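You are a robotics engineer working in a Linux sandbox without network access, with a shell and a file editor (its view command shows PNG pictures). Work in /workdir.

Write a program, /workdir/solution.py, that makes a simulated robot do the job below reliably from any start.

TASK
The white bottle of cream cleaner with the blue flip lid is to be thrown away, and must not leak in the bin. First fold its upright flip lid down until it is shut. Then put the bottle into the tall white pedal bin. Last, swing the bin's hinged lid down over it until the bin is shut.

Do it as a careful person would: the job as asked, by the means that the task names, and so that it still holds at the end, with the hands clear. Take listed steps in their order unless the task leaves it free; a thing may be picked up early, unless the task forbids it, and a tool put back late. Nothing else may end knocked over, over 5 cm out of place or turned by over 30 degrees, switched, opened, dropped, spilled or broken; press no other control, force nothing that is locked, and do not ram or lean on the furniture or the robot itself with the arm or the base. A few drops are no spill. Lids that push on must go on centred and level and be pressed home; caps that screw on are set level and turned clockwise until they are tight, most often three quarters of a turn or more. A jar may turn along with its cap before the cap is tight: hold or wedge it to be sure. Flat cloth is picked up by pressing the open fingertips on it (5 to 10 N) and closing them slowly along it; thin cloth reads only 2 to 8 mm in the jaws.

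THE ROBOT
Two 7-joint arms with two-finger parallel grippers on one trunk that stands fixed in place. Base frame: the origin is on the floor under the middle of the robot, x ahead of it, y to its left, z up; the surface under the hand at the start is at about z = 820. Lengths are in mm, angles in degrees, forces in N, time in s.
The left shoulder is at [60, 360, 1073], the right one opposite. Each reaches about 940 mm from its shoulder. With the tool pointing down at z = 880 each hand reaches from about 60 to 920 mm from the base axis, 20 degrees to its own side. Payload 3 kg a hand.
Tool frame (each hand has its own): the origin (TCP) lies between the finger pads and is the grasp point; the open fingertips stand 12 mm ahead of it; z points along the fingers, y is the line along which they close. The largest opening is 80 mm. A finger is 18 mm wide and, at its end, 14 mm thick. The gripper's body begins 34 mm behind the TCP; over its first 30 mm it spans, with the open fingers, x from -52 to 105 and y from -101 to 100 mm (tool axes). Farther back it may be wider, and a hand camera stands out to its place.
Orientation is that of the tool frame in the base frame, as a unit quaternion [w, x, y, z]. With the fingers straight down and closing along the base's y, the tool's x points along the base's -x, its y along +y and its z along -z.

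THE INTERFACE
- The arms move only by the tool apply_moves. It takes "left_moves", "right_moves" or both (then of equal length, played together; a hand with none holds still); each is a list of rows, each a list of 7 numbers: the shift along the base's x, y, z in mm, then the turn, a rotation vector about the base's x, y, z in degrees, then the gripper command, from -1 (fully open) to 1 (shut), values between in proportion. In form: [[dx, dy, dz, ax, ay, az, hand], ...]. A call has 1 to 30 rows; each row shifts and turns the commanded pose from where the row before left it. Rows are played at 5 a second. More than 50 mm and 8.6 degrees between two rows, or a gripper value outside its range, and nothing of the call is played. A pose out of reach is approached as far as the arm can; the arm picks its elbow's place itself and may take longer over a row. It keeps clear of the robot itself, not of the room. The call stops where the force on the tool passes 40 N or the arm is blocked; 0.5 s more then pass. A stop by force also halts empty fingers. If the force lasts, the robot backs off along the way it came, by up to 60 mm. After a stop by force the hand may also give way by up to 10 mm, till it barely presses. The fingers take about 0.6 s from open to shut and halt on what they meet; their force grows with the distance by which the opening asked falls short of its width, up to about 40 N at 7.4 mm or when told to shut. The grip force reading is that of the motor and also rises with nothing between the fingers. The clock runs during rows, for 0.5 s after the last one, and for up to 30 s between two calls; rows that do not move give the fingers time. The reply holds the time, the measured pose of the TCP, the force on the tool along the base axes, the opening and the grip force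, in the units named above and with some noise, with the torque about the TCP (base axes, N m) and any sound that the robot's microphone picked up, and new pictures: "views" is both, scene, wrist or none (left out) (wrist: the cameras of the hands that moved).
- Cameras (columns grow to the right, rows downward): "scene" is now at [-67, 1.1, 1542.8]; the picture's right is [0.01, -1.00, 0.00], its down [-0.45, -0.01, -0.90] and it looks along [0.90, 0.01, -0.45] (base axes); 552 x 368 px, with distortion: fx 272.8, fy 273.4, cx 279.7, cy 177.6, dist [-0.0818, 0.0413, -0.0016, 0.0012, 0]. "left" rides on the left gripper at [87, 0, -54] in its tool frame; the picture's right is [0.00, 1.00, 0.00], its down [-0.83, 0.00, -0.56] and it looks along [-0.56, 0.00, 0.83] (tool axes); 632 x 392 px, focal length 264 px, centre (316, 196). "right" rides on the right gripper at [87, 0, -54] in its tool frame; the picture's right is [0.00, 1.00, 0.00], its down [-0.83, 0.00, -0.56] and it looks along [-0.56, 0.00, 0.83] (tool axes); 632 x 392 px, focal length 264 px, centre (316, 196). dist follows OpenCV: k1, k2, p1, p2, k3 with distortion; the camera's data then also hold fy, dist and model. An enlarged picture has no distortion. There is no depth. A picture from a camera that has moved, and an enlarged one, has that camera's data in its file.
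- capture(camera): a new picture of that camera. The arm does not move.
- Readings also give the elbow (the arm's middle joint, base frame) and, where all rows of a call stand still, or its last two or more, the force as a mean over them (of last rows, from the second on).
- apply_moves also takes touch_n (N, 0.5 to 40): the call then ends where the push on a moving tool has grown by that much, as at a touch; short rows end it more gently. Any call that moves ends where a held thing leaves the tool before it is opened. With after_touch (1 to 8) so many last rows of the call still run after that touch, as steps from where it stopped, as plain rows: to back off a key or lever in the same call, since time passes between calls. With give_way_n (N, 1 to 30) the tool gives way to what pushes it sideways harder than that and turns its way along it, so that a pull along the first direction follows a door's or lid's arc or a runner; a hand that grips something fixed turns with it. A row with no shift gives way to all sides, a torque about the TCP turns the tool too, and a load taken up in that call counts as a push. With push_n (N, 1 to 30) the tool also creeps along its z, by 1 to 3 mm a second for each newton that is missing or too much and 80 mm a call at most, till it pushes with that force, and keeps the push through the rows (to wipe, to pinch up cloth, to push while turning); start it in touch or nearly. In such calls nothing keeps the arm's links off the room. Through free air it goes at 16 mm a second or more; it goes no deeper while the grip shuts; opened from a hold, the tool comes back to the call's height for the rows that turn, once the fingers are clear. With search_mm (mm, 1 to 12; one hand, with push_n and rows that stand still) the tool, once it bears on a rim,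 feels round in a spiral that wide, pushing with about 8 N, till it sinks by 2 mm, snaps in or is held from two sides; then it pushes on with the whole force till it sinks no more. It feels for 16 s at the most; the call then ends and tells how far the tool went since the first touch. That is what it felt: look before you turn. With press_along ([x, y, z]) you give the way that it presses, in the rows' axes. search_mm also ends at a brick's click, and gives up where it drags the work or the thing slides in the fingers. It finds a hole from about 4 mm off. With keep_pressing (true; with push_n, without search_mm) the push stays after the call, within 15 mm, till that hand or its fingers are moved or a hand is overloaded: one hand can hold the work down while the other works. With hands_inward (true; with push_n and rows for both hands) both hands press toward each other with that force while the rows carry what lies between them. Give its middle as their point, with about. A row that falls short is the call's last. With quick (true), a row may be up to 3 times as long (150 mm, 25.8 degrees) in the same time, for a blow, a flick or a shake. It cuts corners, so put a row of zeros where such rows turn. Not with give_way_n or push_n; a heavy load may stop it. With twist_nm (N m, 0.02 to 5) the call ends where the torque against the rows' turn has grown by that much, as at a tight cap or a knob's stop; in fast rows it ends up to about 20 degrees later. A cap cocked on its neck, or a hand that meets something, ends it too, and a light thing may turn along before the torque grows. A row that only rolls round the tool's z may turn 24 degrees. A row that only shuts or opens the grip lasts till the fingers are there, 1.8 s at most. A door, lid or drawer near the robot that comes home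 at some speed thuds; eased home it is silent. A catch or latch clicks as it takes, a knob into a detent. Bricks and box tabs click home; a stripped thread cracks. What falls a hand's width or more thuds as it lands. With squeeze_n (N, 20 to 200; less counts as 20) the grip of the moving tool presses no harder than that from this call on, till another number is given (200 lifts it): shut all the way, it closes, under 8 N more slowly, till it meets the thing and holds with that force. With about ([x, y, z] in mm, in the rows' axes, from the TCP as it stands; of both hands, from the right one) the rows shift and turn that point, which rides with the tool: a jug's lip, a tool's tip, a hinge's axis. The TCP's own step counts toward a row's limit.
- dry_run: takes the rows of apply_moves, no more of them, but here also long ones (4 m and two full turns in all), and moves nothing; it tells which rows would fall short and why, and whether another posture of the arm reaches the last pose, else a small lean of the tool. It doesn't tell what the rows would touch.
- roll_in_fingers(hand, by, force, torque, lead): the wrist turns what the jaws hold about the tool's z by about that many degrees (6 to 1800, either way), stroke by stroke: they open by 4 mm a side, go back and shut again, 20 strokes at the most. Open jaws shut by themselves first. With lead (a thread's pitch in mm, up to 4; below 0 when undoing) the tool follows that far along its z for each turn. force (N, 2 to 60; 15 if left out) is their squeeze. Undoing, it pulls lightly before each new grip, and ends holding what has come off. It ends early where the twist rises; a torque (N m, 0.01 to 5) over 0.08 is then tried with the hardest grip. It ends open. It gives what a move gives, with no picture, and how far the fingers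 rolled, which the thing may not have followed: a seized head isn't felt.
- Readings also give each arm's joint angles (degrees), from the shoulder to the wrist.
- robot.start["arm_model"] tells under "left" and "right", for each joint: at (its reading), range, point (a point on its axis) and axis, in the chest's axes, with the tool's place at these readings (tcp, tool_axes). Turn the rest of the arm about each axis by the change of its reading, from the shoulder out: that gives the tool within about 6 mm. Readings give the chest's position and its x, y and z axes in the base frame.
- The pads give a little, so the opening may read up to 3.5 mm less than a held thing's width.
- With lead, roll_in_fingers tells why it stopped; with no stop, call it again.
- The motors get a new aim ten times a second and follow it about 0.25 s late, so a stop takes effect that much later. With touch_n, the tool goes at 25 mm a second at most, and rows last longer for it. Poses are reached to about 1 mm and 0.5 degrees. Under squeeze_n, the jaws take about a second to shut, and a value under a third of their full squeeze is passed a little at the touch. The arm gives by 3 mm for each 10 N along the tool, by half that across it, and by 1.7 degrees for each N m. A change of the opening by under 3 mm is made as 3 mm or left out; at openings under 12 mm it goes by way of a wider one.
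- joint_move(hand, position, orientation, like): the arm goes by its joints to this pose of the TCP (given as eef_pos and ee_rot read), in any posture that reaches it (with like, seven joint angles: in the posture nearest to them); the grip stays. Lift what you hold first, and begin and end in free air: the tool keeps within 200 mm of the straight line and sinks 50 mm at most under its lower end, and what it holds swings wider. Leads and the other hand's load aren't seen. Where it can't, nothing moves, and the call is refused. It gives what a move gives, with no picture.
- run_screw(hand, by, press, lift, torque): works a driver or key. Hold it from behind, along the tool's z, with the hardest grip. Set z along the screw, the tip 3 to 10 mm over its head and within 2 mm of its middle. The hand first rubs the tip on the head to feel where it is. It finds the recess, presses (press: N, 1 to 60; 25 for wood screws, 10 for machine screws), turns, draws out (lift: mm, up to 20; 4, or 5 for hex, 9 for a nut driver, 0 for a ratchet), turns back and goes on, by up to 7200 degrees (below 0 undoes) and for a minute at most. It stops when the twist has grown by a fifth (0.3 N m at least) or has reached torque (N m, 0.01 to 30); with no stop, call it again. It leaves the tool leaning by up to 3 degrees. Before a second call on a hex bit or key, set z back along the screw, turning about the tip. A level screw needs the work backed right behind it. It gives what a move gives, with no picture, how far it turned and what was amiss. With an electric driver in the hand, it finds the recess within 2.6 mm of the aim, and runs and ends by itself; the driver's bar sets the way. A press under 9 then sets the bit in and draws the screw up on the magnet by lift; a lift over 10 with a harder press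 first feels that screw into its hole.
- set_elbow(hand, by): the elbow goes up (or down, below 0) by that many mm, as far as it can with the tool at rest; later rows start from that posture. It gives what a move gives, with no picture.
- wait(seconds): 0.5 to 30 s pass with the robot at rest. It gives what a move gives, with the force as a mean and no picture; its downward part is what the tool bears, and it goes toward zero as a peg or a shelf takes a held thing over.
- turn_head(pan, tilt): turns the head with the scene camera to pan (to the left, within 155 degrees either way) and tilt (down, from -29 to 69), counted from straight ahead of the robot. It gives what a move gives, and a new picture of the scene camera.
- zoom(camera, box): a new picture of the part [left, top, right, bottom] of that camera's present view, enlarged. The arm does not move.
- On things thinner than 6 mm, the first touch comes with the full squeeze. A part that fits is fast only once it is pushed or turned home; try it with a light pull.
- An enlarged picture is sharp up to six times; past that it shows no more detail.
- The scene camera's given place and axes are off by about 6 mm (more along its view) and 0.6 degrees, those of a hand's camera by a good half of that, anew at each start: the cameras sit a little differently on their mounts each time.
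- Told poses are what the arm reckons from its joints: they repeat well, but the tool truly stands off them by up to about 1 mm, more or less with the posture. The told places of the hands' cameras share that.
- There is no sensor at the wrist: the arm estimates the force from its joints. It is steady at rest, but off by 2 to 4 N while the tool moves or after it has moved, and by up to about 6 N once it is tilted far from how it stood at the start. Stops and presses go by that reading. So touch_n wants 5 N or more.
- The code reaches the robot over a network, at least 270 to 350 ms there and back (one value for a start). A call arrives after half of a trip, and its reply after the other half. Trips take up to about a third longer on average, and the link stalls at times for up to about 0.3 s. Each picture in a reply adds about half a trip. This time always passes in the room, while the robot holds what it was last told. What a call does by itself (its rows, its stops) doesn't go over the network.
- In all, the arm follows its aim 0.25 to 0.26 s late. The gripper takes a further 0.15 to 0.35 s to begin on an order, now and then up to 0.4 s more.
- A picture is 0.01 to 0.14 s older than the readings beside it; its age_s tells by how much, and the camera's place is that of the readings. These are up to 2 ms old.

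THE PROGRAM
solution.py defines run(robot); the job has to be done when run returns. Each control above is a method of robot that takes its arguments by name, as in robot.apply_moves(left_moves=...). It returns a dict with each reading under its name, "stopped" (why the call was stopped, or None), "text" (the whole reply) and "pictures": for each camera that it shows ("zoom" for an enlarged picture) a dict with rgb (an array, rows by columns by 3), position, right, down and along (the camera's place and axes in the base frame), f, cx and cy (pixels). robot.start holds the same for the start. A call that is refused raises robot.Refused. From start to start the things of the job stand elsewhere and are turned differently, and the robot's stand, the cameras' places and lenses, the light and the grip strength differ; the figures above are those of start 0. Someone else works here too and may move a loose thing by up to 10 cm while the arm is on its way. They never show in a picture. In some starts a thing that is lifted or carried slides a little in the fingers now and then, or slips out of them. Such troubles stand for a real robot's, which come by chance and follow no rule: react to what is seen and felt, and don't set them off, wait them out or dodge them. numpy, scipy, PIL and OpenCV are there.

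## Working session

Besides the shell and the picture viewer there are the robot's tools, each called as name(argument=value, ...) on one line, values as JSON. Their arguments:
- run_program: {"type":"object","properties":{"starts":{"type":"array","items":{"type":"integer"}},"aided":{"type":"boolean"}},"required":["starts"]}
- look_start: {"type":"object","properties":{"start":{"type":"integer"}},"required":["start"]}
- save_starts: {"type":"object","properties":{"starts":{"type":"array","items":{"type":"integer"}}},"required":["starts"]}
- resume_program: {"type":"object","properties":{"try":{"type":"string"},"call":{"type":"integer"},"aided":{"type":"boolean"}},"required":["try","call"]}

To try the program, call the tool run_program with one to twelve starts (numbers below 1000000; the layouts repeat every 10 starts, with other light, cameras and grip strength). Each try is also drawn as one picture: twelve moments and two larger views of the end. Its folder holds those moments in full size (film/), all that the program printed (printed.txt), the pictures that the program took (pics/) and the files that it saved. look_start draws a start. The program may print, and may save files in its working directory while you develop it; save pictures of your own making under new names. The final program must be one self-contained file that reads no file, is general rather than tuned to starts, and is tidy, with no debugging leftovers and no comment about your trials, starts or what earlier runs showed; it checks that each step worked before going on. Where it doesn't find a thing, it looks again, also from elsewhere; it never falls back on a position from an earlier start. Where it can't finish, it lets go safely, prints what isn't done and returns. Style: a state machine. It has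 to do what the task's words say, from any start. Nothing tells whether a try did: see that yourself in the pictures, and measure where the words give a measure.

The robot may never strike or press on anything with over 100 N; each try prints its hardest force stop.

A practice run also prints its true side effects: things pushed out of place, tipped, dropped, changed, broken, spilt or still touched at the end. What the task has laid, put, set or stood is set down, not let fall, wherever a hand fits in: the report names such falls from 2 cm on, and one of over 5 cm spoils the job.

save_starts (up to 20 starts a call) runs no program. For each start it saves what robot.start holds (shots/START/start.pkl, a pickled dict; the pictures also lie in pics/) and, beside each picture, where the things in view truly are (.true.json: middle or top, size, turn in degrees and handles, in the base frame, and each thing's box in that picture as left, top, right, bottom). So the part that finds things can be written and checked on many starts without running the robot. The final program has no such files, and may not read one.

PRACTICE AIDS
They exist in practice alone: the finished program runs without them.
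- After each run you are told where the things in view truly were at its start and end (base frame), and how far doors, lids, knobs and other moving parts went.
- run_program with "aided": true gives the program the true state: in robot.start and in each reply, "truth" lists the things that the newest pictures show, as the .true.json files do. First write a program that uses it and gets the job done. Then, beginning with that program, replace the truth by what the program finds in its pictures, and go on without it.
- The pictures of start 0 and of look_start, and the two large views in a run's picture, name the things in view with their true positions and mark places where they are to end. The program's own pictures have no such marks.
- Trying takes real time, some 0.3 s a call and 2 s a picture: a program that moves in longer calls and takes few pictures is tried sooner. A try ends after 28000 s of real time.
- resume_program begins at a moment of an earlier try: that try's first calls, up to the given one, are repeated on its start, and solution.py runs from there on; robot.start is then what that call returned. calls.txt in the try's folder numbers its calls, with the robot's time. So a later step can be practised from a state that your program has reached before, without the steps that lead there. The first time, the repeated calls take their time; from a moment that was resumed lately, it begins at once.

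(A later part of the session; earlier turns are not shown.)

```bash
cd /workdir/dev; cat p3_plan.py
```

```text
# ======================================================================================
# Path planning
# ======================================================================================

OPEN, SHUT, TAB_GAP = 80.0, 0.0, 38.0
SWIVEL_REST = 8.0  # how far from plumb the bottle stops when it swings down in the jaws
TIP_CORNERS = np.array([(x, y, 12.0) for x in (-9.0, 9.0) for y in (-14.0, 14.0)])
PAD_CORNERS = np.array([(x, 0.0, z) for x in (-9.0, 9.0) for z in (-3.0, 8.0)])


def rest_pose(hand):
    return make_pose([300.0, 430.0 * SIDE[hand], 1300.0], 0.0)


def leaning(position, yaw, lean_x, lean_y):
    return make_pose(position, yaw) + np.stack([0.0 * yaw] * 4 + [lean_x, lean_y], axis=-1)


def backed(pose, distance):
    """The pose drawn back along the fingers."""
    return shifted(pose, -np.asarray(distance)[..., None] * pose_axes(pose)[..., 2])


@dataclass
class Room:
    """What an arm has to keep clear of. other: spheres [x, y, z, r] round the other arm."""
    bin: Bin
    bottle: Bottle
    other: np.ndarray

    def distance(self, points, floor):
        """To the robot itself, and to the walls, shelves and clutter that a counter has."""
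        x, y, z = np.moveaxis(points, -1, 0)
        behind = x - self.bin.foot[0]
        other = length(points[..., None, :] - self.other[:, :3]) - self.other[:, 3]
        return np.minimum.reduce([
            z - floor, 345.0 - behind, 650.0 - abs(y), other.min(axis=-1),
            box_distance(260.0 - behind, 1500.0 - z), np.hypot(x + 80.0, y) - 100.0])


@dataclass
class Leg:
    """A stretch of a plan: close-set poses, the room that is left at each, the last posture."""
    poses: np.ndarray
    room: np.ndarray
    q: np.ndarray

    @staticmethod
    def joined(legs):
        return Leg(np.vstack([legs[0].poses[:1]] + [leg.poses[1:] for leg in legs]),
                   np.concatenate([leg.room for leg in legs]), legs[-1].q)

    def back_from(self, pose):
        """The way from a pose on this leg back to its beginning."""
        count = max(1, length(self.poses - pose).argmin())
        return Leg(self.poses[count::-1], self.room[:count][::-1], None)


@dataclass
class Plan:
    hand: str
    legs: dict
    cost: float
    fault: float
    settings: np.ndarray = None

    @property
    def feasible(self):
        return self.fault < 0.5

    @property
    def rank(self):
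        return self.cost + 30.0 * self.fault


class Trial:
    """Many candidate moves of one arm, played through in thought.

    fault adds up what makes a move impossible, cost what makes it less good.
    """

    def __init__(self, planner, count):
        self.chain, self.room, self.hand = planner.chain, planner.room, planner.hand
        self.q, self.pose = np.tile(planner.q, (count, 1)), np.tile(planner.pose, (count, 1))
        self.cost, self.fault, self.legs = np.zeros(count), np.zeros(count), {}
        self.load = None

    def plan(self, i):
        legs = {name: Leg(leg.poses[i], leg.room[i], leg.q[i]) for name, leg in self.legs.items()}
        return Plan(self.hand, legs, self.cost[i], self.fault[i])

    def pick_up(self, foot, facing):
        """From here on the bottle rides with the tool, as spheres."""
        offsets = np.array([heading(facing + 90.0) * side + UP * z for z, sides in
                            ((18, (-19, 0, 19)), (65, (-19, 19)), (120, (-19, 19))) for side in sides])
        self.load = ((foot - self.pose[:, :3])[:, None] + offsets) @ pose_axes(self.pose)

    def clearance(self, axes, jaws, near, lid):
        """How far the arm, the fingers and the load are from everything but what is near."""
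        def placed(local):
            return self.pose[:, None, :3] + local @ axes.swapaxes(1, 2)

        fingers = [(x, side * (jaws / 2 + 7.0), z)
                   for x in (-3.0, 3.0) for side in (-1, 1) for z in (5.0, -10.0, -25.0)]
        points = np.concatenate([self.chain.body(self.q), placed(np.array(fingers))], axis=1)
        radii = np.concatenate([self.chain.radii, np.full(len(fingers), 7.0)])
        floor = COUNTER_Z + (-20.0 if near == "counter" else 135.0)
        gaps = np.minimum(self.room.distance(points, floor),
                          self.room.bin.distance(points, lid, with_tab=near != "tab"))
        if self.room.bottle and self.load is None and near not in ("bottle", "counter"):
            gaps = np.minimum(gaps, self.room.bottle.distance(points))
        gap = (gaps - radii).min(axis=1)
        if self.load is not None:
            gap = np.minimum(gap, self.room.bin.distance(placed(self.load)).min(axis=1) - 24.0)
        return gap

    def judge_posture(self, short):
        """How many degrees are left to the joints' stops and to the stretched elbow and wrist."""
        spare = np.degrees(np.minimum(self.q - self.chain.low, self.chain.high - self.q)).min(axis=1)
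        elbow, wrist = np.degrees(abs(self.q[:, [3, 5]])).T
        return np.minimum.reduce([spare, 2.0 * (elbow - 34.0), 10.0 + wrist]) - np.maximum(short - 3.0, 0.0)

    def jump(self, goal, jaws=OPEN):
        """Get to a pose without asking what is in the way: a route is found afterwards."""
        start = self.pose
        for k in np.linspace(0.0, 1.0, 9)[1:]:
            self.pose = start + k * (goal - start)
            self.q, _ = self.chain.follow(self.q, self.pose[:, :3], pose_axes(self.pose))
        self.cost += 0.004 * length((goal - start)[:, :3]) + 0.02 * length((goal - start)[:, 3:])
        self.go("start", [goal], need=10.0, want=25.0, jaws=jaws, near="bottle")

    def go(self, name, goals, need, want, jaws=OPEN, near=None, lids=None, step=30.0):
        """Follow straight lines through the goals. need and want are clearances."""
        poses, rooms, spare = [self.pose], [], []
        for i, goal in enumerate(goals):
            start = self.pose
            size = np.maximum(length((goal - start)[:, :3]) / step, length((goal - start)[:, 3:]) / 12.0)
            count = max(1, int(np.ceil(np.percentile(size, 85))))
            self.cost += 0.004 * step * size
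            for k in np.arange(1, count + 1) / count:
                self.pose = start + k * (goal - start)
                axes = pose_axes(self.pose)
                self.q, short = self.chain.follow(self.q, self.pose[:, :3], axes)
                lid = None if lids is None else lids[i] + k * (lids[i + 1] - lids[i])
                poses.append(self.pose)
                rooms.append(self.clearance(axes, jaws, near, lid))
                spare.append(self.judge_posture(short))
        room, spare = np.min(rooms, axis=0), np.min(spare, axis=0)
        self.fault += np.maximum(need - room, 0.0) + np.maximum(5.0 - spare, 0.0)
        self.cost += 20.0 * np.clip((want - room) / (want - need), 0.0, 1.0) ** 2
        self.cost += 10.0 * np.clip((25.0 - spare) / 20.0, 0.0, 1.0) ** 2
        self.legs[name] = Leg(np.stack(poses, axis=1), np.stack(rooms, axis=1), self.q)


class Planner:
    """Finds the moves of one arm by trying many and varying the best."""

    def __init__(self, hand, chain, q, pose, room, rng):
        self.hand, self.chain, self.q, self.pose, self.room, self.rng = hand, chain, q, pose, room, rng

    def search(self, build, ranges, rounds=5, size=160, guess=None):
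        low, high = np.array(ranges, float).T
        samples = self.rng.uniform(low, high, (2 * size, len(low)))
        if guess is not None:
            guess = np.clip(guess, low, high)
            samples[:size] = guess + (samples[:size] - guess) * self.rng.random((size, 1)) ** 2
            samples[0] = guess
        for k in range(rounds):
            trial = Trial(self, len(samples))
            build(trial, *samples.T)
            order = np.argsort(trial.cost + 30.0 * trial.fault)
            elite = samples[order[:size // 10]]
            a, b, c = elite[(self.rng.random((3, size)) ** 2 * len(elite)).astype(int)]
            chance = self.rng.random(a.shape)
            children = np.where(chance > 0.7, b, a + 0.3 * (b - c))
            spread = (high - low) * 0.25 * 0.25 ** (k / rounds) * self.rng.random((size, 1))
            children += self.rng.normal(size=a.shape) * spread * (chance < 3.0 / len(low))
            samples = np.vstack([elite, np.clip(children, low, high)])
        return replace(trial.plan(order[0]), settings=elite[0])

    def outward(self, point):
        return bearing(point - self.chain.shoulder)

    def route(self, goal, jaws=OPEN, posture=None):
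        """Through free air to a pose, by way of two points beside the straight line."""
        ends = Trial(self, 2)
        ends.pose = np.array([self.pose, goal])
        ends.q = np.array([self.q, self.q if posture is None else posture])
        tightest = ends.clearance(pose_axes(ends.pose), jaws, None, None).min()
        need, want = min(12.0, tightest - 3.0), min(45.0, tightest + 5.0)

        def build(trial, *offsets):
            vias = [self.pose + k * (goal - self.pose) + np.stack(offset, axis=-1)
                    for k, offset in ((0.25, offsets[:6]), (0.75, offsets[6:]))]
            trial.go("route", vias + [np.broadcast_to(goal, trial.pose.shape)], need, want, jaws, step=45.0)
            if posture is not None:
                trial.cost += 0.3 * np.degrees(abs(trial.q - posture)).max(axis=1)

        direct = Trial(self, 1)
        build(direct, *np.zeros((12, 1)))
        if direct.fault[0] == 0.0 and direct.legs["route"].room.min() > want - 10.0:
            return direct.plan(0)
        ranges = [(-280, 120), (-250, 250), (-100, 250), (-50, 50), (-20, 20), (-30, 20)] * 2
        return self.search(build, ranges, guess=np.zeros(12))

    def view_of(self, target, nearest):
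        """A pose from which the hand's camera looks steeply down on a point, not over the bin's lid."""
        back = heading(self.room.bin.hinge) * self.room.bin.holds(target)

        def build(trial, yaw, lean_x, lean_y, distance):
            pose = leaning(target, yaw, lean_x, lean_y)
            axes = pose_axes(pose)
            view = axes @ CAMERA_VIEW
            trial.jump(shifted(pose, -axes @ CAMERA_PLACE - view * distance[:, None]))
            trial.cost += 30.0 * (1.0 + view[:, 2]) + 0.03 * distance
            trial.cost += 0.5 * np.maximum(45.0 - trial.legs["start"].room[:, 0], 0.0)
            trial.fault += np.maximum(-distance * (view @ back) - 40.0, 0.0)

        out = self.outward(target)
        return self.search(build, [(out - 110, out + 110), (-25, 25), (-30, 15), (nearest, 1.45 * nearest)], rounds=4)

    def fold(self, bottle, guess=None):
        """Push the flip lid over its hinge with the shut fingertips and press it home.

        The bottle tips easily, so it is always the tips' foremost corner that meets the lid,
        far from the hinge, and never a side of a finger that could wedge on the lid's edge.
        """
        facing = heading(bottle.facing)
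        pivot = bottle.foot - CAP_RADIUS * facing + FLIP_PIVOT * UP
        angles = np.linspace(max(bottle.flip, 90.0) + 8.0, 18.0, 8)

        def lid_axes(angle):
            c, s, _ = heading(angle)
            return c * facing + s * UP, c * UP - s * facing

        def build(trial, yaw, lean_x, lean_y):
            pose = leaning(pivot, yaw, lean_x, lean_y)
            axes = pose_axes(pose)
            corners = TIP_CORNERS @ axes.swapaxes(1, 2)

            def touching(angle):
                (along, top), (_, normal) = lid_axes(angle), lid_axes(min(angle, 90.0))
                weights = np.exp(-corners @ lid_axes(np.interp(angle, [18.0, 90.0], [0.0, 90.0]))[1] / 3.0)
                contact = (weights[..., None] * corners).sum(axis=1) / weights.sum(axis=1)[:, None]
                contact -= np.outer(contact @ normal - (corners @ normal).min(axis=1), normal)
                target = np.interp(angle, [18.0, 60.0], [27.0, 32.0]) * along + FLIP_THICKNESS * top
                return shifted(pose, target + 10.0 * min(along @ facing, 0.0) * facing - contact)

            behind, hover = shifted(touching(angles[0]), -10.0 * facing), backed(touching(0.0), 85.0)
            trial.jump(hover)
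            for name, goals in (("reach", [shifted(behind, 42.0 * UP), behind]), ("sweep", map(touching, angles)),
                                ("press", [touching(0.0)]), ("leave", [hover])):
                trial.go(name, goals, need=4.0, want=18.0, jaws=SHUT, near="bottle")
            overhang = -np.degrees(np.arcsin(axes[..., 2] @ facing))
            trial.fault += np.maximum(overhang - 12.0, 0.0)
            trial.cost += 0.02 * (lean_x ** 2 + lean_y ** 2) + 0.3 * np.maximum(overhang, 0.0)

        out = self.outward(pivot)
        return self.search(build, [(out - 140, out + 140), (-25, 25), (-32, 20)], guess=guess)

    @staticmethod
    def take(trial, foot, facing, yaw, tilt):
        """Come down on the cap and hold it, if possible with the jaws beside the flip lid's tab."""
        grip = make_pose(foot + np.outer(GRIP_HEIGHT + 0.12 * abs(tilt), UP), yaw, tilt)
        trial.jump(backed(grip, 105.0))
        trial.go("reach", [grip], need=4.0, want=18.0, near="bottle")
        trial.cost += 8.0 * np.sin(np.radians(yaw - facing)) ** 8 + 0.01 * tilt ** 2
        trial.pick_up(foot, facing)
        return grip

    def carry(self, bottle, counter=None, guess=None, rounds=12):
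        """Lift the bottle by its cap over the rim and lower it to the bin's floor.

        With a map of the counter, the search also picks the free spot to take the bottle from.
        """
        bin_ = self.room.bin
        over_rim = BIN_RIM + GRIP_HEIGHT

        def build(trial, spot_x, spot_y, yaw, tilt, lift, bend_x, bend_y, bend_z, side, wide, rise, top_yaw,
                  top_tilt, inward, top, end_yaw, entry_tilt, entry_x, entry_y, end_x, end_y):
            def at(offset, height, yaw, extra_tilt):
                return make_pose(bin_.foot + offset + np.outer(height, UP), yaw, tilt + extra_tilt)

            def near_middle(x, y):
                return (x + 1.2 * tilt)[:, None] * heading(end_yaw) + y[:, None] * heading(end_yaw + 90.0)

            foot = bottle.foot + np.stack([spot_x, spot_y, 0.0 * tilt], axis=-1)
            if counter:
                trial.fault += counter.shortfall(bottle.foot, foot)
                trial.cost += 0.01 * length(foot - bottle.foot)
            grip = self.take(trial, foot, bottle.facing, yaw, tilt)
            lifted = shifted(grip, np.outer(lift, UP))
            outside = at(wide[:, None] * heading(side), over_rim + rise, top_yaw, top_tilt)
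            bend = shifted((lifted + outside) / 2, np.stack([bend_x, bend_y, bend_z], axis=-1))
            inside = at(inward[:, None] * heading(side), over_rim + top, top_yaw, top_tilt)
            entry = at(near_middle(entry_x, entry_y), BIN_RIM - 5.0 + 0.0 * tilt, end_yaw, entry_tilt)
            end = at(near_middle(end_x, end_y), grip[:, 2] - bottle.foot[2] + BIN_FLOOR, end_yaw, 0.0)
            held = 2.0 * CAP_RADIUS
            trial.go("lift", [lifted], need=4.0, want=18.0, jaws=held)
            trial.go("over", [bend, outside, inside], need=8.0, want=24.0, jaws=held)
            trial.go("lower", [entry, end], need=4.0, want=13.0, jaws=held)
            trial.cost += 0.4 * np.maximum((bin_.foot - end[:, :3]) @ heading(bin_.hinge) - 15.0, 0.0)
            trial.cost += 0.02 * top_tilt ** 2 + 0.04 * np.maximum(120.0 - lift, 0.0)
            over_floor = np.minimum(foot[:, 0], bin_.foot[0] - 50.0) - np.minimum(bend[:, 0], outside[:, 0])
            trial.cost += 0.05 * np.maximum(over_floor, 0.0)
            trial.load = None
            trial.go("leave", [entry, backed(entry, 75.0)], need=2.0, want=6.0, near="bottle", step=60.0)

        reach, out = self.outward(bottle.foot), self.outward(bin_.foot)
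        sides = [180.0, out + 180.0, bearing(bin_.foot - bottle.foot) + 180.0]
        shift = 320.0 if counter else 0.0
        return self.search(build, [
            (-shift / 2, shift / 2), (-shift, shift), (reach - 120, reach + 120), (-4, 16), (20, 250),
            (-170, 30), (-100, 100), (0, 110), (min(sides) - 10, max(sides) + 10), (150, 230), (0, 50),
            (out - 80, out + 80), (-3, 13), (20, 120), (15, 50), (out - 70, out + 70), (-8, 8),
            (-5, 25), (-5, 5), (-5, 25), (-5, 5)], rounds, guess=guess)

    def move_over(self, bottle, spot, guess=None):
        """Carry the bottle just above the counter to another spot."""
        def build(trial, yaw, tilt, twist):
            grip = self.take(trial, bottle.foot, bottle.facing, yaw, tilt)
            end = shifted(grip, spot - bottle.foot) + np.outer(twist, [0, 0, 0, 1, 0, 0])
            held = 2.0 * CAP_RADIUS
            trial.go("lift", [shifted(grip, 11.0 * UP)], need=4.0, want=18.0, jaws=held)
            trial.go("over", [shifted(end, 11.0 * UP)], need=6.0, want=18.0, jaws=held)
            trial.go("lower", [end], need=6.0, want=18.0, jaws=held)
            trial.load = None
            trial.go("leave", [backed(end, 105.0)], need=4.0, want=18.0, near="bottle")

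        reach = self.outward(bottle.foot)
        return self.search(build, [(reach - 130, reach + 130), (-5, 35), (-70, 70)], guess=guess)

    def stand_up(self, fallen, counter, guess=None):
        """Raise the fallen bottle by its cap till it swings down in the jaws, and stand it on a free spot.

        A lean turns the fingers toward the bottle's foot.
        """
        way, out = heading(fallen.way), self.outward(fallen.cap)

        def build(trial, side, lean, end_lean, share, aside, spot_x, spot_y, twist):
            side = np.where(side < 0, -1.0, 1.0)
            yaw = out + wrap(fallen.way + 90.0 * (1.0 - side) - out)

            def raised(angle):
                c, s, _ = heading(angle)
                position = fallen.cap + np.outer(share * (1.0 - c), way) * GRIP_HEIGHT + s * GRIP_HEIGHT * UP
                position += np.outer(aside * s, np.cross(UP, way))
                return make_pose(position, yaw, side * (lean + (end_lean + SWIVEL_REST - lean) * angle / 90.0))

            grip, hanging = backed(raised(0.0), -3.0), shifted(raised(90.0), 8.0 * UP)
            upright = make_pose(hanging[:, :3], yaw, side * end_lean)
            over = upright + np.stack([spot_x, spot_y, 0.0 * yaw, twist, 0.0 * yaw, 0.0 * yaw], axis=-1)
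            end = make_pose(over[:, :3] * [1, 1, 0] + (COUNTER_Z + GRIP_HEIGHT) * UP, yaw + twist, side * end_lean)
            held = dict(need=4.0, want=18.0, jaws=2.0 * CAP_RADIUS, near="counter")
            trial.jump(shifted(grip, 150.0 * UP))
            trial.go("reach", [grip], need=4.0, want=20.0, near="counter")
            trial.go("lift", [raised(20.0), raised(45.0), raised(70.0), hanging, upright], **held)
            trial.pick_up(upright[:, :3] - GRIP_HEIGHT * UP, fallen.way)
            trial.go("lower", [over, end], **held)
            trial.load = None
            trial.go("leave", [backed(end, 105.0)], need=4.0, want=18.0, near="counter")
            trial.fault += counter.shortfall(upright[:, :3], end[:, :3])
            trial.cost += 0.03 * np.hypot(spot_x, spot_y) + 8.0 * (1.0 - share)
            trial.cost += 0.01 * (lean ** 2 + end_lean ** 2 + aside ** 2)

        ranges = [(-1, 1), (-12, 35), (-18, 12), (0.2, 1.0), (-35, 35), (-250, 250), (-300, 300), (-60, 60)]
        return self.search(build, ranges, rounds=7, guess=guess)

    def drag(self, fallen, counter, guess=None):
        """Press the shut fingertips on the fallen bottle and draw it to where its cap is clear of the bin."""
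        bin_, body = self.room.bin, fallen.along(np.linspace(0.0, 180.0, 5))

        def build(trial, yaw, lean_x, lean_y, shift_x, shift_y):
            shift = np.stack([shift_x, shift_y, 0.0 * yaw], axis=-1)
            press = leaning(body[2] + 0.0 * shift + 35.0 * UP, yaw, lean_x, lean_y)
            close = dict(need=4.0, want=18.0, jaws=SHUT, near="counter")
            trial.jump(shifted(press, 120.0 * UP))
            trial.go("reach", [shifted(press, 30.0 * UP)], **close)
            trial.go("press", [press], **close)
            trial.go("drag", [shifted(press, shift)], **close)
            trial.go("leave", [shifted(press, shift + 120.0 * UP)], **close)
            gaps = bin_.distance(body + np.linspace(0.0, 1.0, 6)[:, None, None, None] * shift[:, None])
            trial.fault += np.maximum(np.minimum(gaps[0] - 3.0, 45.0) - gaps, 0.0).max(axis=(0, 2))
            trial.fault += np.maximum(45.0 - counter.room_at(body[2] + shift), 0.0)
            trial.cost += 0.3 * np.maximum(130.0 - gaps[-1, :, 0], 0.0) + 0.03 * length(shift)
            trial.cost += 0.1 * np.maximum(50.0 - counter.room_at(body + shift[:, None]), 0.0).sum(axis=1)
            trial.cost += 0.005 * (lean_x ** 2 + lean_y ** 2)

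        out = self.outward(fallen.cap)
        return self.search(build, [(out - 140, out + 140), (-25, 25), (-32, 32), (-250, 250), (-250, 250)],
                           rounds=7, guess=guess)

    def shut_bin(self):
        """Take the lid's edge between the parted jaws and ease it down, at last by its tab.

        The upper finger pushes the lid off its stop, then the lower one bears it. The hand's
        direction is given in the lid's axes, for the start and for the end of the swing.
        """
        bin_ = self.room.bin
        lids = np.append(np.linspace(bin_.lid, 8.0, 9), 0.0)

        def overlap(pad, axes):
            r, a, _ = np.moveaxis(pad[:, None] + PAD_CORNERS @ axes.swapaxes(1, 2), -1, 0)
            on_tab = np.minimum(TAB_END - r, TAB_HALF_WIDTH - abs(a))
            return np.maximum(on_tab, LID_RADIUS - np.hypot(r - LID_RADIUS, a)).max(axis=1)

        def build(trial, side, deeper, aside, *angles):
            side = np.where(side < 0, -1.0, 1.0)
            poses, ways_out, overlaps = [], [], []
            for lid in lids:
                k = lid / bin_.lid
                entry, pitch, roll = (side * (k * a + (1 - k) * b) for a, b in zip(angles[:3], angles[3:]))
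                out, top = heading(entry), np.outer(side, UP)
                axes = np.stack([np.cross(out, top), top, -out], axis=-1)
                axes = axes @ turn(np.outer(pitch, [1, 0, 0])) @ turn(np.outer(roll, UP))
                gap = axes[..., 1] * side[:, None] * TAB_GAP
                lower_pad = np.stack([TAB_END - 4.5 - k * deeper, (18.0 + k * k * aside) * out[:, 1],
                                      np.full(len(side), -12.0)], axis=-1)
                overlaps += [overlap(lower_pad + gap, axes)] * int(lid > 50.0)
                overlaps += [overlap(lower_pad, axes)] * int(lid < 85.0)
                pose = pose_of(bin_.on_lid(lower_pad + gap / 2 - 3.0 * axes[..., 2], lid), bin_.lid_axes(lid) @ axes)
                previous = poses[-1][:, 3] if poses else self.outward(bin_.pivot)
                pose[:, 3] = previous + wrap(pose[:, 3] - previous)
                poses.append(pose)
                ways_out.append(out @ bin_.lid_axes(lid).T)
            close = dict(need=2.0, want=7.0, near="tab")
            trial.jump(shifted(poses[0], 70.0 * ways_out[0]))
            trial.go("reach", poses[:1], step=15.0, **close)
            trial.go("swing", poses[1:-1], jaws=TAB_GAP, lids=lids, step=50.0, **close)
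            trial.go("settle", poses[-1:], jaws=TAB_GAP, lids=lids[-2:], **close)
            clear = 40.0 * (ways_out[-1] - heading(bin_.hinge))
            trial.go("leave", [shifted(poses[-1], clear)], jaws=TAB_GAP, lids=[0.0, 0.0], **close)
            hold = np.min(overlaps, axis=0)
            trial.fault += np.maximum(9.0 - hold, 0.0)
            trial.cost += 2.0 * np.maximum(13.0 - hold, 0.0) + 0.03 * (abs(deeper - 8.0) + abs(aside))
            trial.cost += 0.006 * sum(a ** 2 for a in angles[1:3] + angles[4:])

        ranges = [(-1, 1), (0, 90), (-15, 90)] + [(-50, 95), (-32, 32), (-25, 25)] * 2
        return self.search(build, ranges, rounds=10)
```

```bash
cd /workdir/dev; cat p4_job.py
```

```text
# ======================================================================================
# The job
# ======================================================================================


class Setback(Exception):
    """A step didn't work. The job gets its hands clear, looks again and goes on."""


class Rig:
    """The robot, with the poses and jaw openings that its hands were last told."""

    def __init__(self, robot):
        self.robot, self.reply = robot, robot.start
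        self.chains = {hand: Chain(robot.start, hand) for hand in SIDE}
        self.poses = {hand: self.measured_pose(hand, 0.0) for hand in SIDE}
        self.jaws = {hand: self.read(hand, "grip_width") for hand in SIDE}
        self.head_error = np.zeros(3)
        self.camera_places = {hand: (CAMERA_PLACE, 0.5) for hand in SIDE}
        for hand in SIDE:
            self.view_of(hand, robot.start["pictures"][hand], calibrate=True)

    def read(self, hand, name):
        return np.array(self.reply[f"{hand}_{name}"], float)

    def posture(self, hand):
        return np.radians(self.read(hand, "joint angles"))

    def tool_axes(self, hand):
        return Rotation.from_quat(np.roll(self.read(hand, "ee_rot"), -1)).as_matrix()

    def measured_pose(self, hand, near_yaw):
        pose = pose_of(self.read(hand, "eef_pos"), self.tool_axes(hand))
        pose[3] = near_yaw + wrap(pose[3] - near_yaw)
        return pose

    def outline(self, hand):
        """A few large spheres round an arm."""
        chain, some = self.chains[hand], [1, 4, 7, 10, 13, 19, 32, 36, 37, 42, 45]
        return np.column_stack([chain.body(self.posture(hand)[None])[0, some], chain.radii[some] + 50.0])

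    def view_of(self, camera, picture, calibrate=False):
        """A picture with its camera's place put right."""
        view = View(picture)
        if camera == "scene":
            view.position -= self.head_error
            return view
        tcp, axes, opening = self.read(camera, "eef_pos"), self.tool_axes(camera), self.read(camera, "grip_width")
        if calibrate and opening > OPEN - 5.0:
            fits = self.camera_places[camera], find_camera_place(view, axes, opening)
            self.camera_places[camera] = max(fits, key=lambda fit: fit[1])
        view.position = tcp + axes @ self.camera_places[camera][0]
        return view

    def look(self, camera):
        return self.view_of(camera, self.robot.capture(camera=camera)["pictures"][camera], calibrate=True)

    def look_around(self):
        """Yields the head's view, and for as long as it is asked, views with the head turned."""
        yield self.look("scene")
        for pan, tilt in ((-25, 38), (25, 38), (0, 55), self.robot.start["head pan, tilt"]):
            self.reply = self.robot.turn_head(pan=pan, tilt=tilt)
            yield self.view_of("scene", self.reply["pictures"]["scene"])

    def zoom(self, view, point, size):
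        """An enlarged picture of what lies within size of a point in the head's view."""
        height, width = view.rgb.shape[:2]
        half = np.array([width / height, 1.0]) * np.clip(view.scale(point) * size, height / 12, height / 2)
        middle = np.clip(view.project(point), half, [width, height] - half)
        box = np.concatenate([np.ceil(middle - half), np.floor(middle + half)])
        return self.view_of("scene", self.robot.zoom(camera="scene", box=box.astype(int).tolist())["pictures"]["zoom"])

    def step_through(self, hand, poses, **options):
        """Play one row for each pose. Returns why the arm stopped early, or None."""
        for first in range(0, len(poses), 30):
            path = np.vstack([self.poses[hand], poses[first:first + 30]])
            axes = pose_axes(path)
            turns = Rotation.from_matrix(axes[1:] @ axes[:-1].swapaxes(1, 2)).as_rotvec(degrees=True)
            grip = np.full(len(turns), np.clip(1.0 - self.jaws[hand] / 40.0, -1.0, 1.0))
            rows = np.column_stack([np.diff(path[:, :3], axis=0), turns, grip])
            self.reply = self.robot.apply_moves(**{f"{hand}_moves": rows.tolist()}, **options)
            measured, self.poses[hand] = self.measured_pose(hand, path[-1, 3]), path[-1]
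            if self.reply["stopped"] or "out of reach" in self.reply["text"]:
                self.poses[hand] = measured
                return self.reply["stopped"] or "out of reach"
        return None

    def steps_along(self, hand, leg, fastest):
        """A pose for each row on a leg of a plan, the closer set the less room there is."""
        poses = np.vstack([self.poses[hand], leg.poses[1:]])
        stride = np.minimum(np.maximum(1.4 * ndimage.minimum_filter1d(leg.room, 2), 11.0), fastest)
        angle = length(np.diff(poses[:, 3:], axis=0)) + abs(np.diff(poses[:, 3])) * 0.2
        rows = np.maximum(np.maximum(length(np.diff(poses[:, :3], axis=0)), 3.0 * angle) / stride, angle / 8.0)
        clock = np.concatenate([[0.0], np.cumsum(rows + 1e-6)])
        ticks = np.linspace(0.0, clock[-1], int(np.ceil(clock[-1])) + 1)[1:]
        return np.column_stack([np.interp(ticks, clock, p) for p in poses.T])

    def follow(self, hand, leg, fastest=48.0, **options):
        return self.step_through(hand, self.steps_along(hand, leg, fastest), **options)

    def shift(self, hand, offset, stride, **options):
        count = max(1, int(np.ceil(length(offset) / stride)))
        steps = np.outer(np.arange(1, count + 1) / count, offset)
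        return self.step_through(hand, shifted(self.poses[hand], steps), **options)

    def set_jaws(self, hand, opening):
        self.jaws[hand] = opening
        self.step_through(hand, self.poses[hand][None])

    def is_holding(self, hand):
        return self.jaws[hand] == SHUT and self.read(hand, "grip_width") > 2.0 * CAP_RADIUS - 8.0


class Job:
    """The state machine. Each state is a method that returns the next state."""

    MAX_STATES = 150
    MAX_REPEATS = 5

    def __init__(self, robot):
        self.rig, self.rng = Rig(robot), np.random.default_rng(0)
        self.bin = self.bottle = self.fallen = self.counter = self.scene = None
        self.resting, self.views = {}, []
        self.bin_in_scene = self.carry_plan = self.spot = None
        self.pressed_home = self.in_bin = False

    def run(self):
        state, setbacks = self.draw_back, []
        for _ in range(self.MAX_STATES):
            try:
                state = state()
            except Exception as trouble:
                setbacks.append(f"Setback in {state.__name__}: {trouble}")
                print(setbacks[-1])
                state = self.get_clear if setbacks.count(setbacks[-1]) < self.MAX_REPEATS else None
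            if state is None:
                break
        self.finish()

    def finish(self):
        steps = {"the flip lid is not shut": self.bottle and self.bottle.is_shut,
                 "the bottle is not in the bin": self.in_bin,
                 "the bin is not shut": self.bin and self.bin.lid == 0.0}
        missing = [step for step, done in steps.items() if not done]
        if missing and self.bin:
            with suppress(Setback, self.rig.robot.Refused):
                self.get_clear()
        print("Not done: " + "; ".join(missing) if missing else "Done.")

    # ---- Getting about ----

    def planner(self, hand):
        """A planner for a hand, which counts on the other one being at rest."""
        return Planner(hand, self.rig.chains[hand], self.rig.posture(hand), self.rig.poses[hand],
                       Room(self.bin, None if self.fallen else self.bottle, self.resting[OTHER[hand]]), self.rng)

    def best_hand(self, make_plan, point, good, rounds=3):
        """Plan for the hands in turn, first the one nearer to a point, till a plan is good enough."""
        plans = []
        for hand in sorted(SIDE, key=lambda hand: length(self.rig.chains[hand].shoulder - point)) * rounds:
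            plans.append(make_plan(self.planner(hand)))
            best = min(plans, key=lambda plan: plan.rank)
            if best.rank < good * (0.8 + 0.2 * len(plans)):
                break
        return best

    def play(self, plan, name, **options):
        trouble = self.rig.follow(plan.hand, plan.legs[name], **options)
        if trouble:
            raise Setback(trouble)

    def travel(self, hand, goal, posture=None):
        if length(goal - self.rig.poses[hand]) < 0.5:
            return
        planner = self.planner(hand)
        planner.room.other = self.rig.outline(OTHER[hand])
        for _ in range(3):
            plan = planner.route(goal, self.rig.jaws[hand], posture)
            if plan.feasible:
                return self.play(plan, "route")
        raise Setback(f"no free way for the {hand} hand")

    def rest(self, hand):
        self.travel(hand, rest_pose(hand))
        self.resting[hand] = self.rig.outline(hand)

    def go_to_start(self, plan):
        if not plan.feasible:
            raise Setback("no hand can reach")
        self.rest(OTHER[plan.hand])
        self.travel(plan.hand, plan.legs["start"].poses[-1], plan.legs["start"].q)

    # ---- Handling the bottle ----

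    def note_bottle(self, bottle):
        """Returns how far the bottle is from where it was thought. A shut lid hardly shows how it faces."""
        before, self.bottle = self.bottle or bottle, bottle
        moved = length(bottle.foot - before.foot)
        if bottle.is_shut and moved < 25.0:
            bottle.facing = before.facing
        self.pressed_home &= bottle.is_shut
        return moved

    def look_at_bottle(self, hand):
        """Measure the bottle with the hand's camera."""
        fits = standing_bottles(self.rig.look(hand), self.bottle.foot[2])
        seen = [bottle for bottle, match in fits
                if match > (FAIR_MATCH if length(bottle.foot - self.bottle.foot) < 10.0 else GOOD_MATCH)]
        if not seen:
            raise Setback("the bottle isn't where it was")
        return self.note_bottle(seen[0])

    def look_at_fallen(self, hand):
        """Measure the fallen bottle from this view and the last. Returns how far off it was thought."""
        self.views = [self.views[-1], self.rig.look(hand)]
        before, (self.fallen, match) = self.fallen, fit_fallen(self.views, self.fallen)
        if match < FAIR_MATCH:
            raise Setback("the bottle doesn't lie where it did")
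        return length(self.fallen.along([0.0, 100.0]) - before.along([0.0, 100.0])).max()

    def hover_over_bottle(self, plan, make_plan):
        """Go to a plan's start, look at the bottle from there, and plan anew for what is seen."""
        for _ in range(4):
            self.go_to_start(plan)
            moved = (self.look_at_fallen if self.fallen else self.look_at_bottle)(plan.hand)
            plan = make_plan(self.planner(plan.hand), plan.settings)
            if moved < 25.0 and length(plan.legs["start"].poses[-1] - self.rig.poses[plan.hand]) < 40.0:
                break
        self.go_to_start(plan)
        return plan

    def grip_cap(self, plan):
        self.play(plan, "reach", fastest=22.0)
        self.rig.set_jaws(plan.hand, SHUT)
        if abs(self.rig.read(plan.hand, "grip_width") - 2.0 * CAP_RADIUS) > 3.0:
            raise Setback("the jaws missed the cap")

    def check_hold(self, hand):
        if not self.rig.is_holding(hand):
            self.pressed_home = False
            raise Setback("the bottle slipped out")

    def set_down(self, hand, height):
        """Feel for the ground, on which the tool should be at this height. Returns whether the jaws let go."""
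        for _ in range(3):
            self.check_hold(hand)
            self.rig.shift(hand, (height - 6.0 - self.rig.poses[hand][2]) * UP, 2.5, touch_n=6.0)
            if self.rig.is_holding(hand) and self.rig.poses[hand][2] < height + 35.0:
                self.rig.set_jaws(hand, OPEN)
                return True
        return False

    def deliver(self, hand, way, fastest):
        """Follow a way with the bottle and stand it at the end. Returns whether that was reached."""
        end, poses = way.poses[-1], way.poses.copy()
        poses[:, 2] = np.maximum(poses[:, 2], end[2] + 10.0)
        self.rig.follow(hand, replace(way, poses=poses), fastest)
        self.check_hold(hand)
        rest = end[:3] - self.rig.poses[hand][:3]
        return length(rest[:2]) < 15.0 and rest[2] > -100.0 and self.set_down(hand, end[2])

    # ---- The states ----

    def draw_back(self):
        """Both hands come back from the counter, out of the head camera's sight."""
        for hand in SIDE:
            start, self.rig.jaws[hand] = self.rig.poses[hand], OPEN
            count = int(length(rest_pose(hand) - start) / 45.0) + 1
            self.rig.step_through(hand, np.linspace(start, rest_pose(hand), count + 1)[1:])
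            self.resting[hand] = self.rig.outline(hand)
        return self.find_bin

    def find_bin(self):
        for view in self.rig.look_around():
            if self.bin and fit_lid(view, self.bin) == 0.0:
                self.bin.lid = 0.0
                return None
            foot = find_open_bin(view)
            if foot is not None:
                view = self.rig.zoom(view, foot + 400.0 * UP, 260.0)
                foot, contrast = fit_rim(view, foot, 25.0, 70.0)
                if contrast > 0.12:
                    break
        else:
            raise Setback("no open bin is in sight")
        self.bin = Bin(foot, fit_hinge(view, foot, LID_OPEN), LID_OPEN)
        self.bin.lid = fit_lid(view, self.bin)
        self.bin_in_scene, self.bin.foot = foot, np.append(foot[:2], COUNTER_Z)
        return self.look_into_bin

    def look_into_bin(self):
        """Measure the bin from above, and see whether the bottle is in it."""
        plan = self.best_hand(lambda planner: planner.view_of(self.bin.foot + BIN_RIM * UP, 235.0), self.bin.foot, 25.0)
        self.go_to_start(plan)
        view = self.rig.look(plan.hand)
        foot, contrast = fit_rim(view, self.bin.foot, 50.0, 30.0)
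        if contrast < 0.25:
            raise Setback("the bin isn't where it was")
        self.bin = Bin(foot, fit_hinge(view, foot, self.bin.lid), self.bin.lid)
        if abs(foot[2] - COUNTER_Z) < 5.0:
            self.bin.foot = np.append(foot[:2], COUNTER_Z)
        if self.bin_in_scene is not None and length(self.bin_in_scene - foot) < 40.0:
            self.rig.head_error += self.bin_in_scene - self.bin.foot
        self.bin_in_scene = None
        for bottle, match in standing_bottles(view, self.bin.foot[2] + BIN_FLOOR) if self.bottle else ():
            if self.bin.holds(view.on_level(view.project(bottle.cap), self.bin.foot[2] + BIN_RIM)):
                self.in_bin = True
                self.note_bottle(bottle if match > GOOD_MATCH else replace(bottle, flip=self.bottle.flip))
                return self.shut_bin if self.bottle.is_shut else self.fold_flip_lid
        self.rest(plan.hand)
        return self.find_bottle

    def find_bottle(self):
        self.fallen = None
        for view in self.rig.look_around():
            for guess, _ in standing_bottles(view, self.bin.foot[2])[:3]:
                bottle, match = fit_cap(self.rig.zoom(view, guess.cap, 120.0), guess)
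                if match > GOOD_MATCH:
                    self.note_bottle(bottle)
                    self.scene, self.counter = view, Counter(view, bottle)
                    return self.choose_hand if self.pressed_home else self.fold_flip_lid
        if self.bottle:
            return self.find_fallen
        raise Setback("the bottle is not in sight")

    def find_fallen(self):
        """Look down on the counter round the bin, in case the bottle has dropped and lies on its side."""
        for angle in (0.0, -55.0, 55.0, -110.0, 110.0, -165.0):
            target = self.bin.foot + 250.0 * heading(bearing(self.bottle.foot - self.bin.foot) + angle)
            plan = self.best_hand(lambda planner: planner.view_of(target, 380.0), target, 35.0, 1)
            if plan.feasible:
                self.go_to_start(plan)
                self.views = [self.rig.look(plan.hand)]
                for self.fallen, match in fallen_bottles(self.views[0])[:1]:
                    if match > FAIR_MATCH:
                        return self.stand_bottle_up
        raise Setback("the bottle is not in sight")

    def stand_bottle_up(self):
        def make_plan(planner, guess=None):
            return planner.stand_up(self.fallen, self.counter, guess)

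        plan = self.best_hand(make_plan, self.fallen.cap, 40.0, 1)
        if not plan.feasible:
            return self.drag_bottle_clear
        plan = self.hover_over_bottle(plan, make_plan)
        self.grip_cap(plan)
        self.play(plan, "lift", fastest=14.0)
        if not self.deliver(plan.hand, plan.legs["lower"], 22.0):
            raise Setback("something is in the way")
        self.play(plan, "leave", fastest=30.0)
        self.fallen, self.bottle.foot = None, np.append(plan.legs["lower"].poses[-1, :2], self.bin.foot[2])
        self.look_at_bottle(plan.hand)
        self.rest(plan.hand)
        return self.find_bottle

    def drag_bottle_clear(self):
        def make_plan(planner, guess=None):
            return planner.drag(self.fallen, self.counter, guess)

        plan = self.hover_over_bottle(self.best_hand(make_plan, self.fallen.cap, 40.0, 1), make_plan)
        hand = plan.hand
        self.rig.set_jaws(hand, SHUT)
        self.play(plan, "reach", fastest=22.0)
        self.rig.shift(hand, -42.0 * UP, 2.5, touch_n=6.0)
        shift = np.diff(plan.legs["drag"].poses[[0, -1], :3], axis=0)[0]
        self.rig.shift(hand, shift, 9.0, push_n=15.0, press_along=[0.0, 0.0, -1.0])
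        self.rig.shift(hand, 130.0 * UP, 30.0)
        self.rig.set_jaws(hand, OPEN)
        self.rig.poses[hand] = self.rig.measured_pose(hand, self.rig.poses[hand][3])
        return self.find_fallen

    def fold_flip_lid(self):
        plan = self.best_hand(lambda planner: planner.fold(self.bottle), self.bottle.foot, 20.0)
        plan = self.hover_over_bottle(plan, lambda planner, guess: planner.fold(self.bottle, guess))
        hand, shut = plan.hand, plan.legs["press"].poses[-1]
        self.rig.set_jaws(hand, SHUT)
        self.play(plan, "reach", fastest=22.0)
        self.play(plan, "sweep", fastest=6.0)
        self.rig.shift(hand, shut[:3] - 4.0 * UP - self.rig.poses[hand][:3], 1.5, touch_n=12.0)
        self.pressed_home = "click" in self.rig.reply["text"] or self.rig.read(hand, "eef_pos")[2] < shut[2] + 1.0
        self.play(plan, "leave", fastest=30.0)
        self.rig.set_jaws(hand, OPEN)
        self.look_at_bottle(hand)
        if not self.pressed_home:
            raise Setback("the flip lid didn't catch")
        return self.look_into_bin if self.in_bin else self.choose_hand

    def choose_hand(self):
        """Find a hand that can take the bottle into the bin, if need be from another spot."""
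        self.carry_plan = direct = self.best_hand(lambda planner: planner.carry(self.bottle), self.bottle.foot, 22.0, 1)
        if direct.rank < 30.0:
            return self.put_in_bin
        moved = self.best_hand(lambda planner: planner.carry(self.bottle, self.counter), self.bin.foot, 22.0)
        if moved.rank + 10.0 > direct.rank:
            return self.put_in_bin
        self.carry_plan, self.spot = moved, self.bottle.foot + np.append(moved.settings[:2], 0.0)
        return self.move_bottle

    def move_bottle(self):
        plan = self.best_hand(lambda planner: planner.move_over(self.bottle, self.spot), self.bottle.foot, 20.0)
        plan = self.hover_over_bottle(plan, lambda planner, guess: planner.move_over(self.bottle, self.spot, guess))
        hand, slid = plan.hand, False
        self.grip_cap(plan)
        self.play(plan, "lift")
        for pose in self.rig.steps_along(hand, plan.legs["over"], 24.0):
            force = self.rig.read(hand, "wrist_force")[2]
            slid = self.rig.step_through(hand, pose[None]) or self.rig.read(hand, "wrist_force")[2] > force + 4.0
            if slid:
                break
        if not self.set_down(hand, plan.legs["lower"].poses[-1, 2]) or slid:
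            raise Setback("the bottle came down early")
        self.play(plan, "leave", fastest=30.0)
        self.bottle = replace(self.bottle, foot=self.spot, facing=self.bottle.facing + plan.settings[2])
        self.look_at_bottle(plan.hand)
        self.carry_plan = self.planner(self.carry_plan.hand).carry(self.bottle, guess=self.carry_plan.settings)
        return self.put_in_bin

    def put_in_bin(self):
        plan = self.hover_over_bottle(
            self.carry_plan, lambda planner, guess: planner.carry(self.bottle, guess=guess, rounds=4))
        if not self.pressed_home:
            return self.fold_flip_lid
        if not bin_has_stayed(self.scene, self.rig.look("scene"), self.bin):
            raise Setback("the bin has been moved")
        way = Leg.joined([plan.legs[name] for name in ("lift", "over", "lower")])
        self.grip_cap(plan)
        if not self.deliver(plan.hand, way, 48.0):
            self.deliver(plan.hand, way.back_from(self.rig.poses[plan.hand]), 48.0)
            raise Setback("something is in the way")
        self.play(plan, "leave", fastest=30.0)
        self.bottle.foot = np.append(way.poses[-1, :2], self.bin.foot[2] + BIN_FLOOR)
        return self.look_into_bin

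    def shut_bin(self):
        plan = self.best_hand(Planner.shut_bin, self.bin.pivot, 14.0)
        self.go_to_start(plan)
        self.play(plan, "reach")
        self.rig.set_jaws(plan.hand, TAB_GAP)
        self.play(plan, "swing", fastest=18.0)
        self.play(plan, "settle", fastest=1.8)
        self.play(plan, "leave")
        self.bin.lid = 0.0
        self.rig.jaws[plan.hand] = OPEN
        self.rest(plan.hand)
        self.bin.lid = LID_OPEN
        return self.find_bin

    def get_clear(self):
        """Let go, draw the hands away from whatever they are at and bring them to rest."""
        for hand in SIDE if self.bin else ():
            pose = self.rig.poses[hand]
            if self.rig.jaws[hand] == SHUT:
                self.rig.set_jaws(hand, OPEN)
            height = pose[2] - self.bin.foot[2] - BIN_RIM
            if self.bin.holds(pose[:3]) and height < 70.0:
                self.rig.shift(hand, (70.0 - height) * UP, 14.0)
            elif height < -80.0 or self.rig.jaws[hand] == TAB_GAP:
                self.rig.shift(hand, -80.0 * pose_axes(pose)[:, 2], 20.0)
            self.rig.jaws[hand] = OPEN
            self.rest(hand)
        return self.find_bin


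def run(robot):
    Job(robot).run()
```

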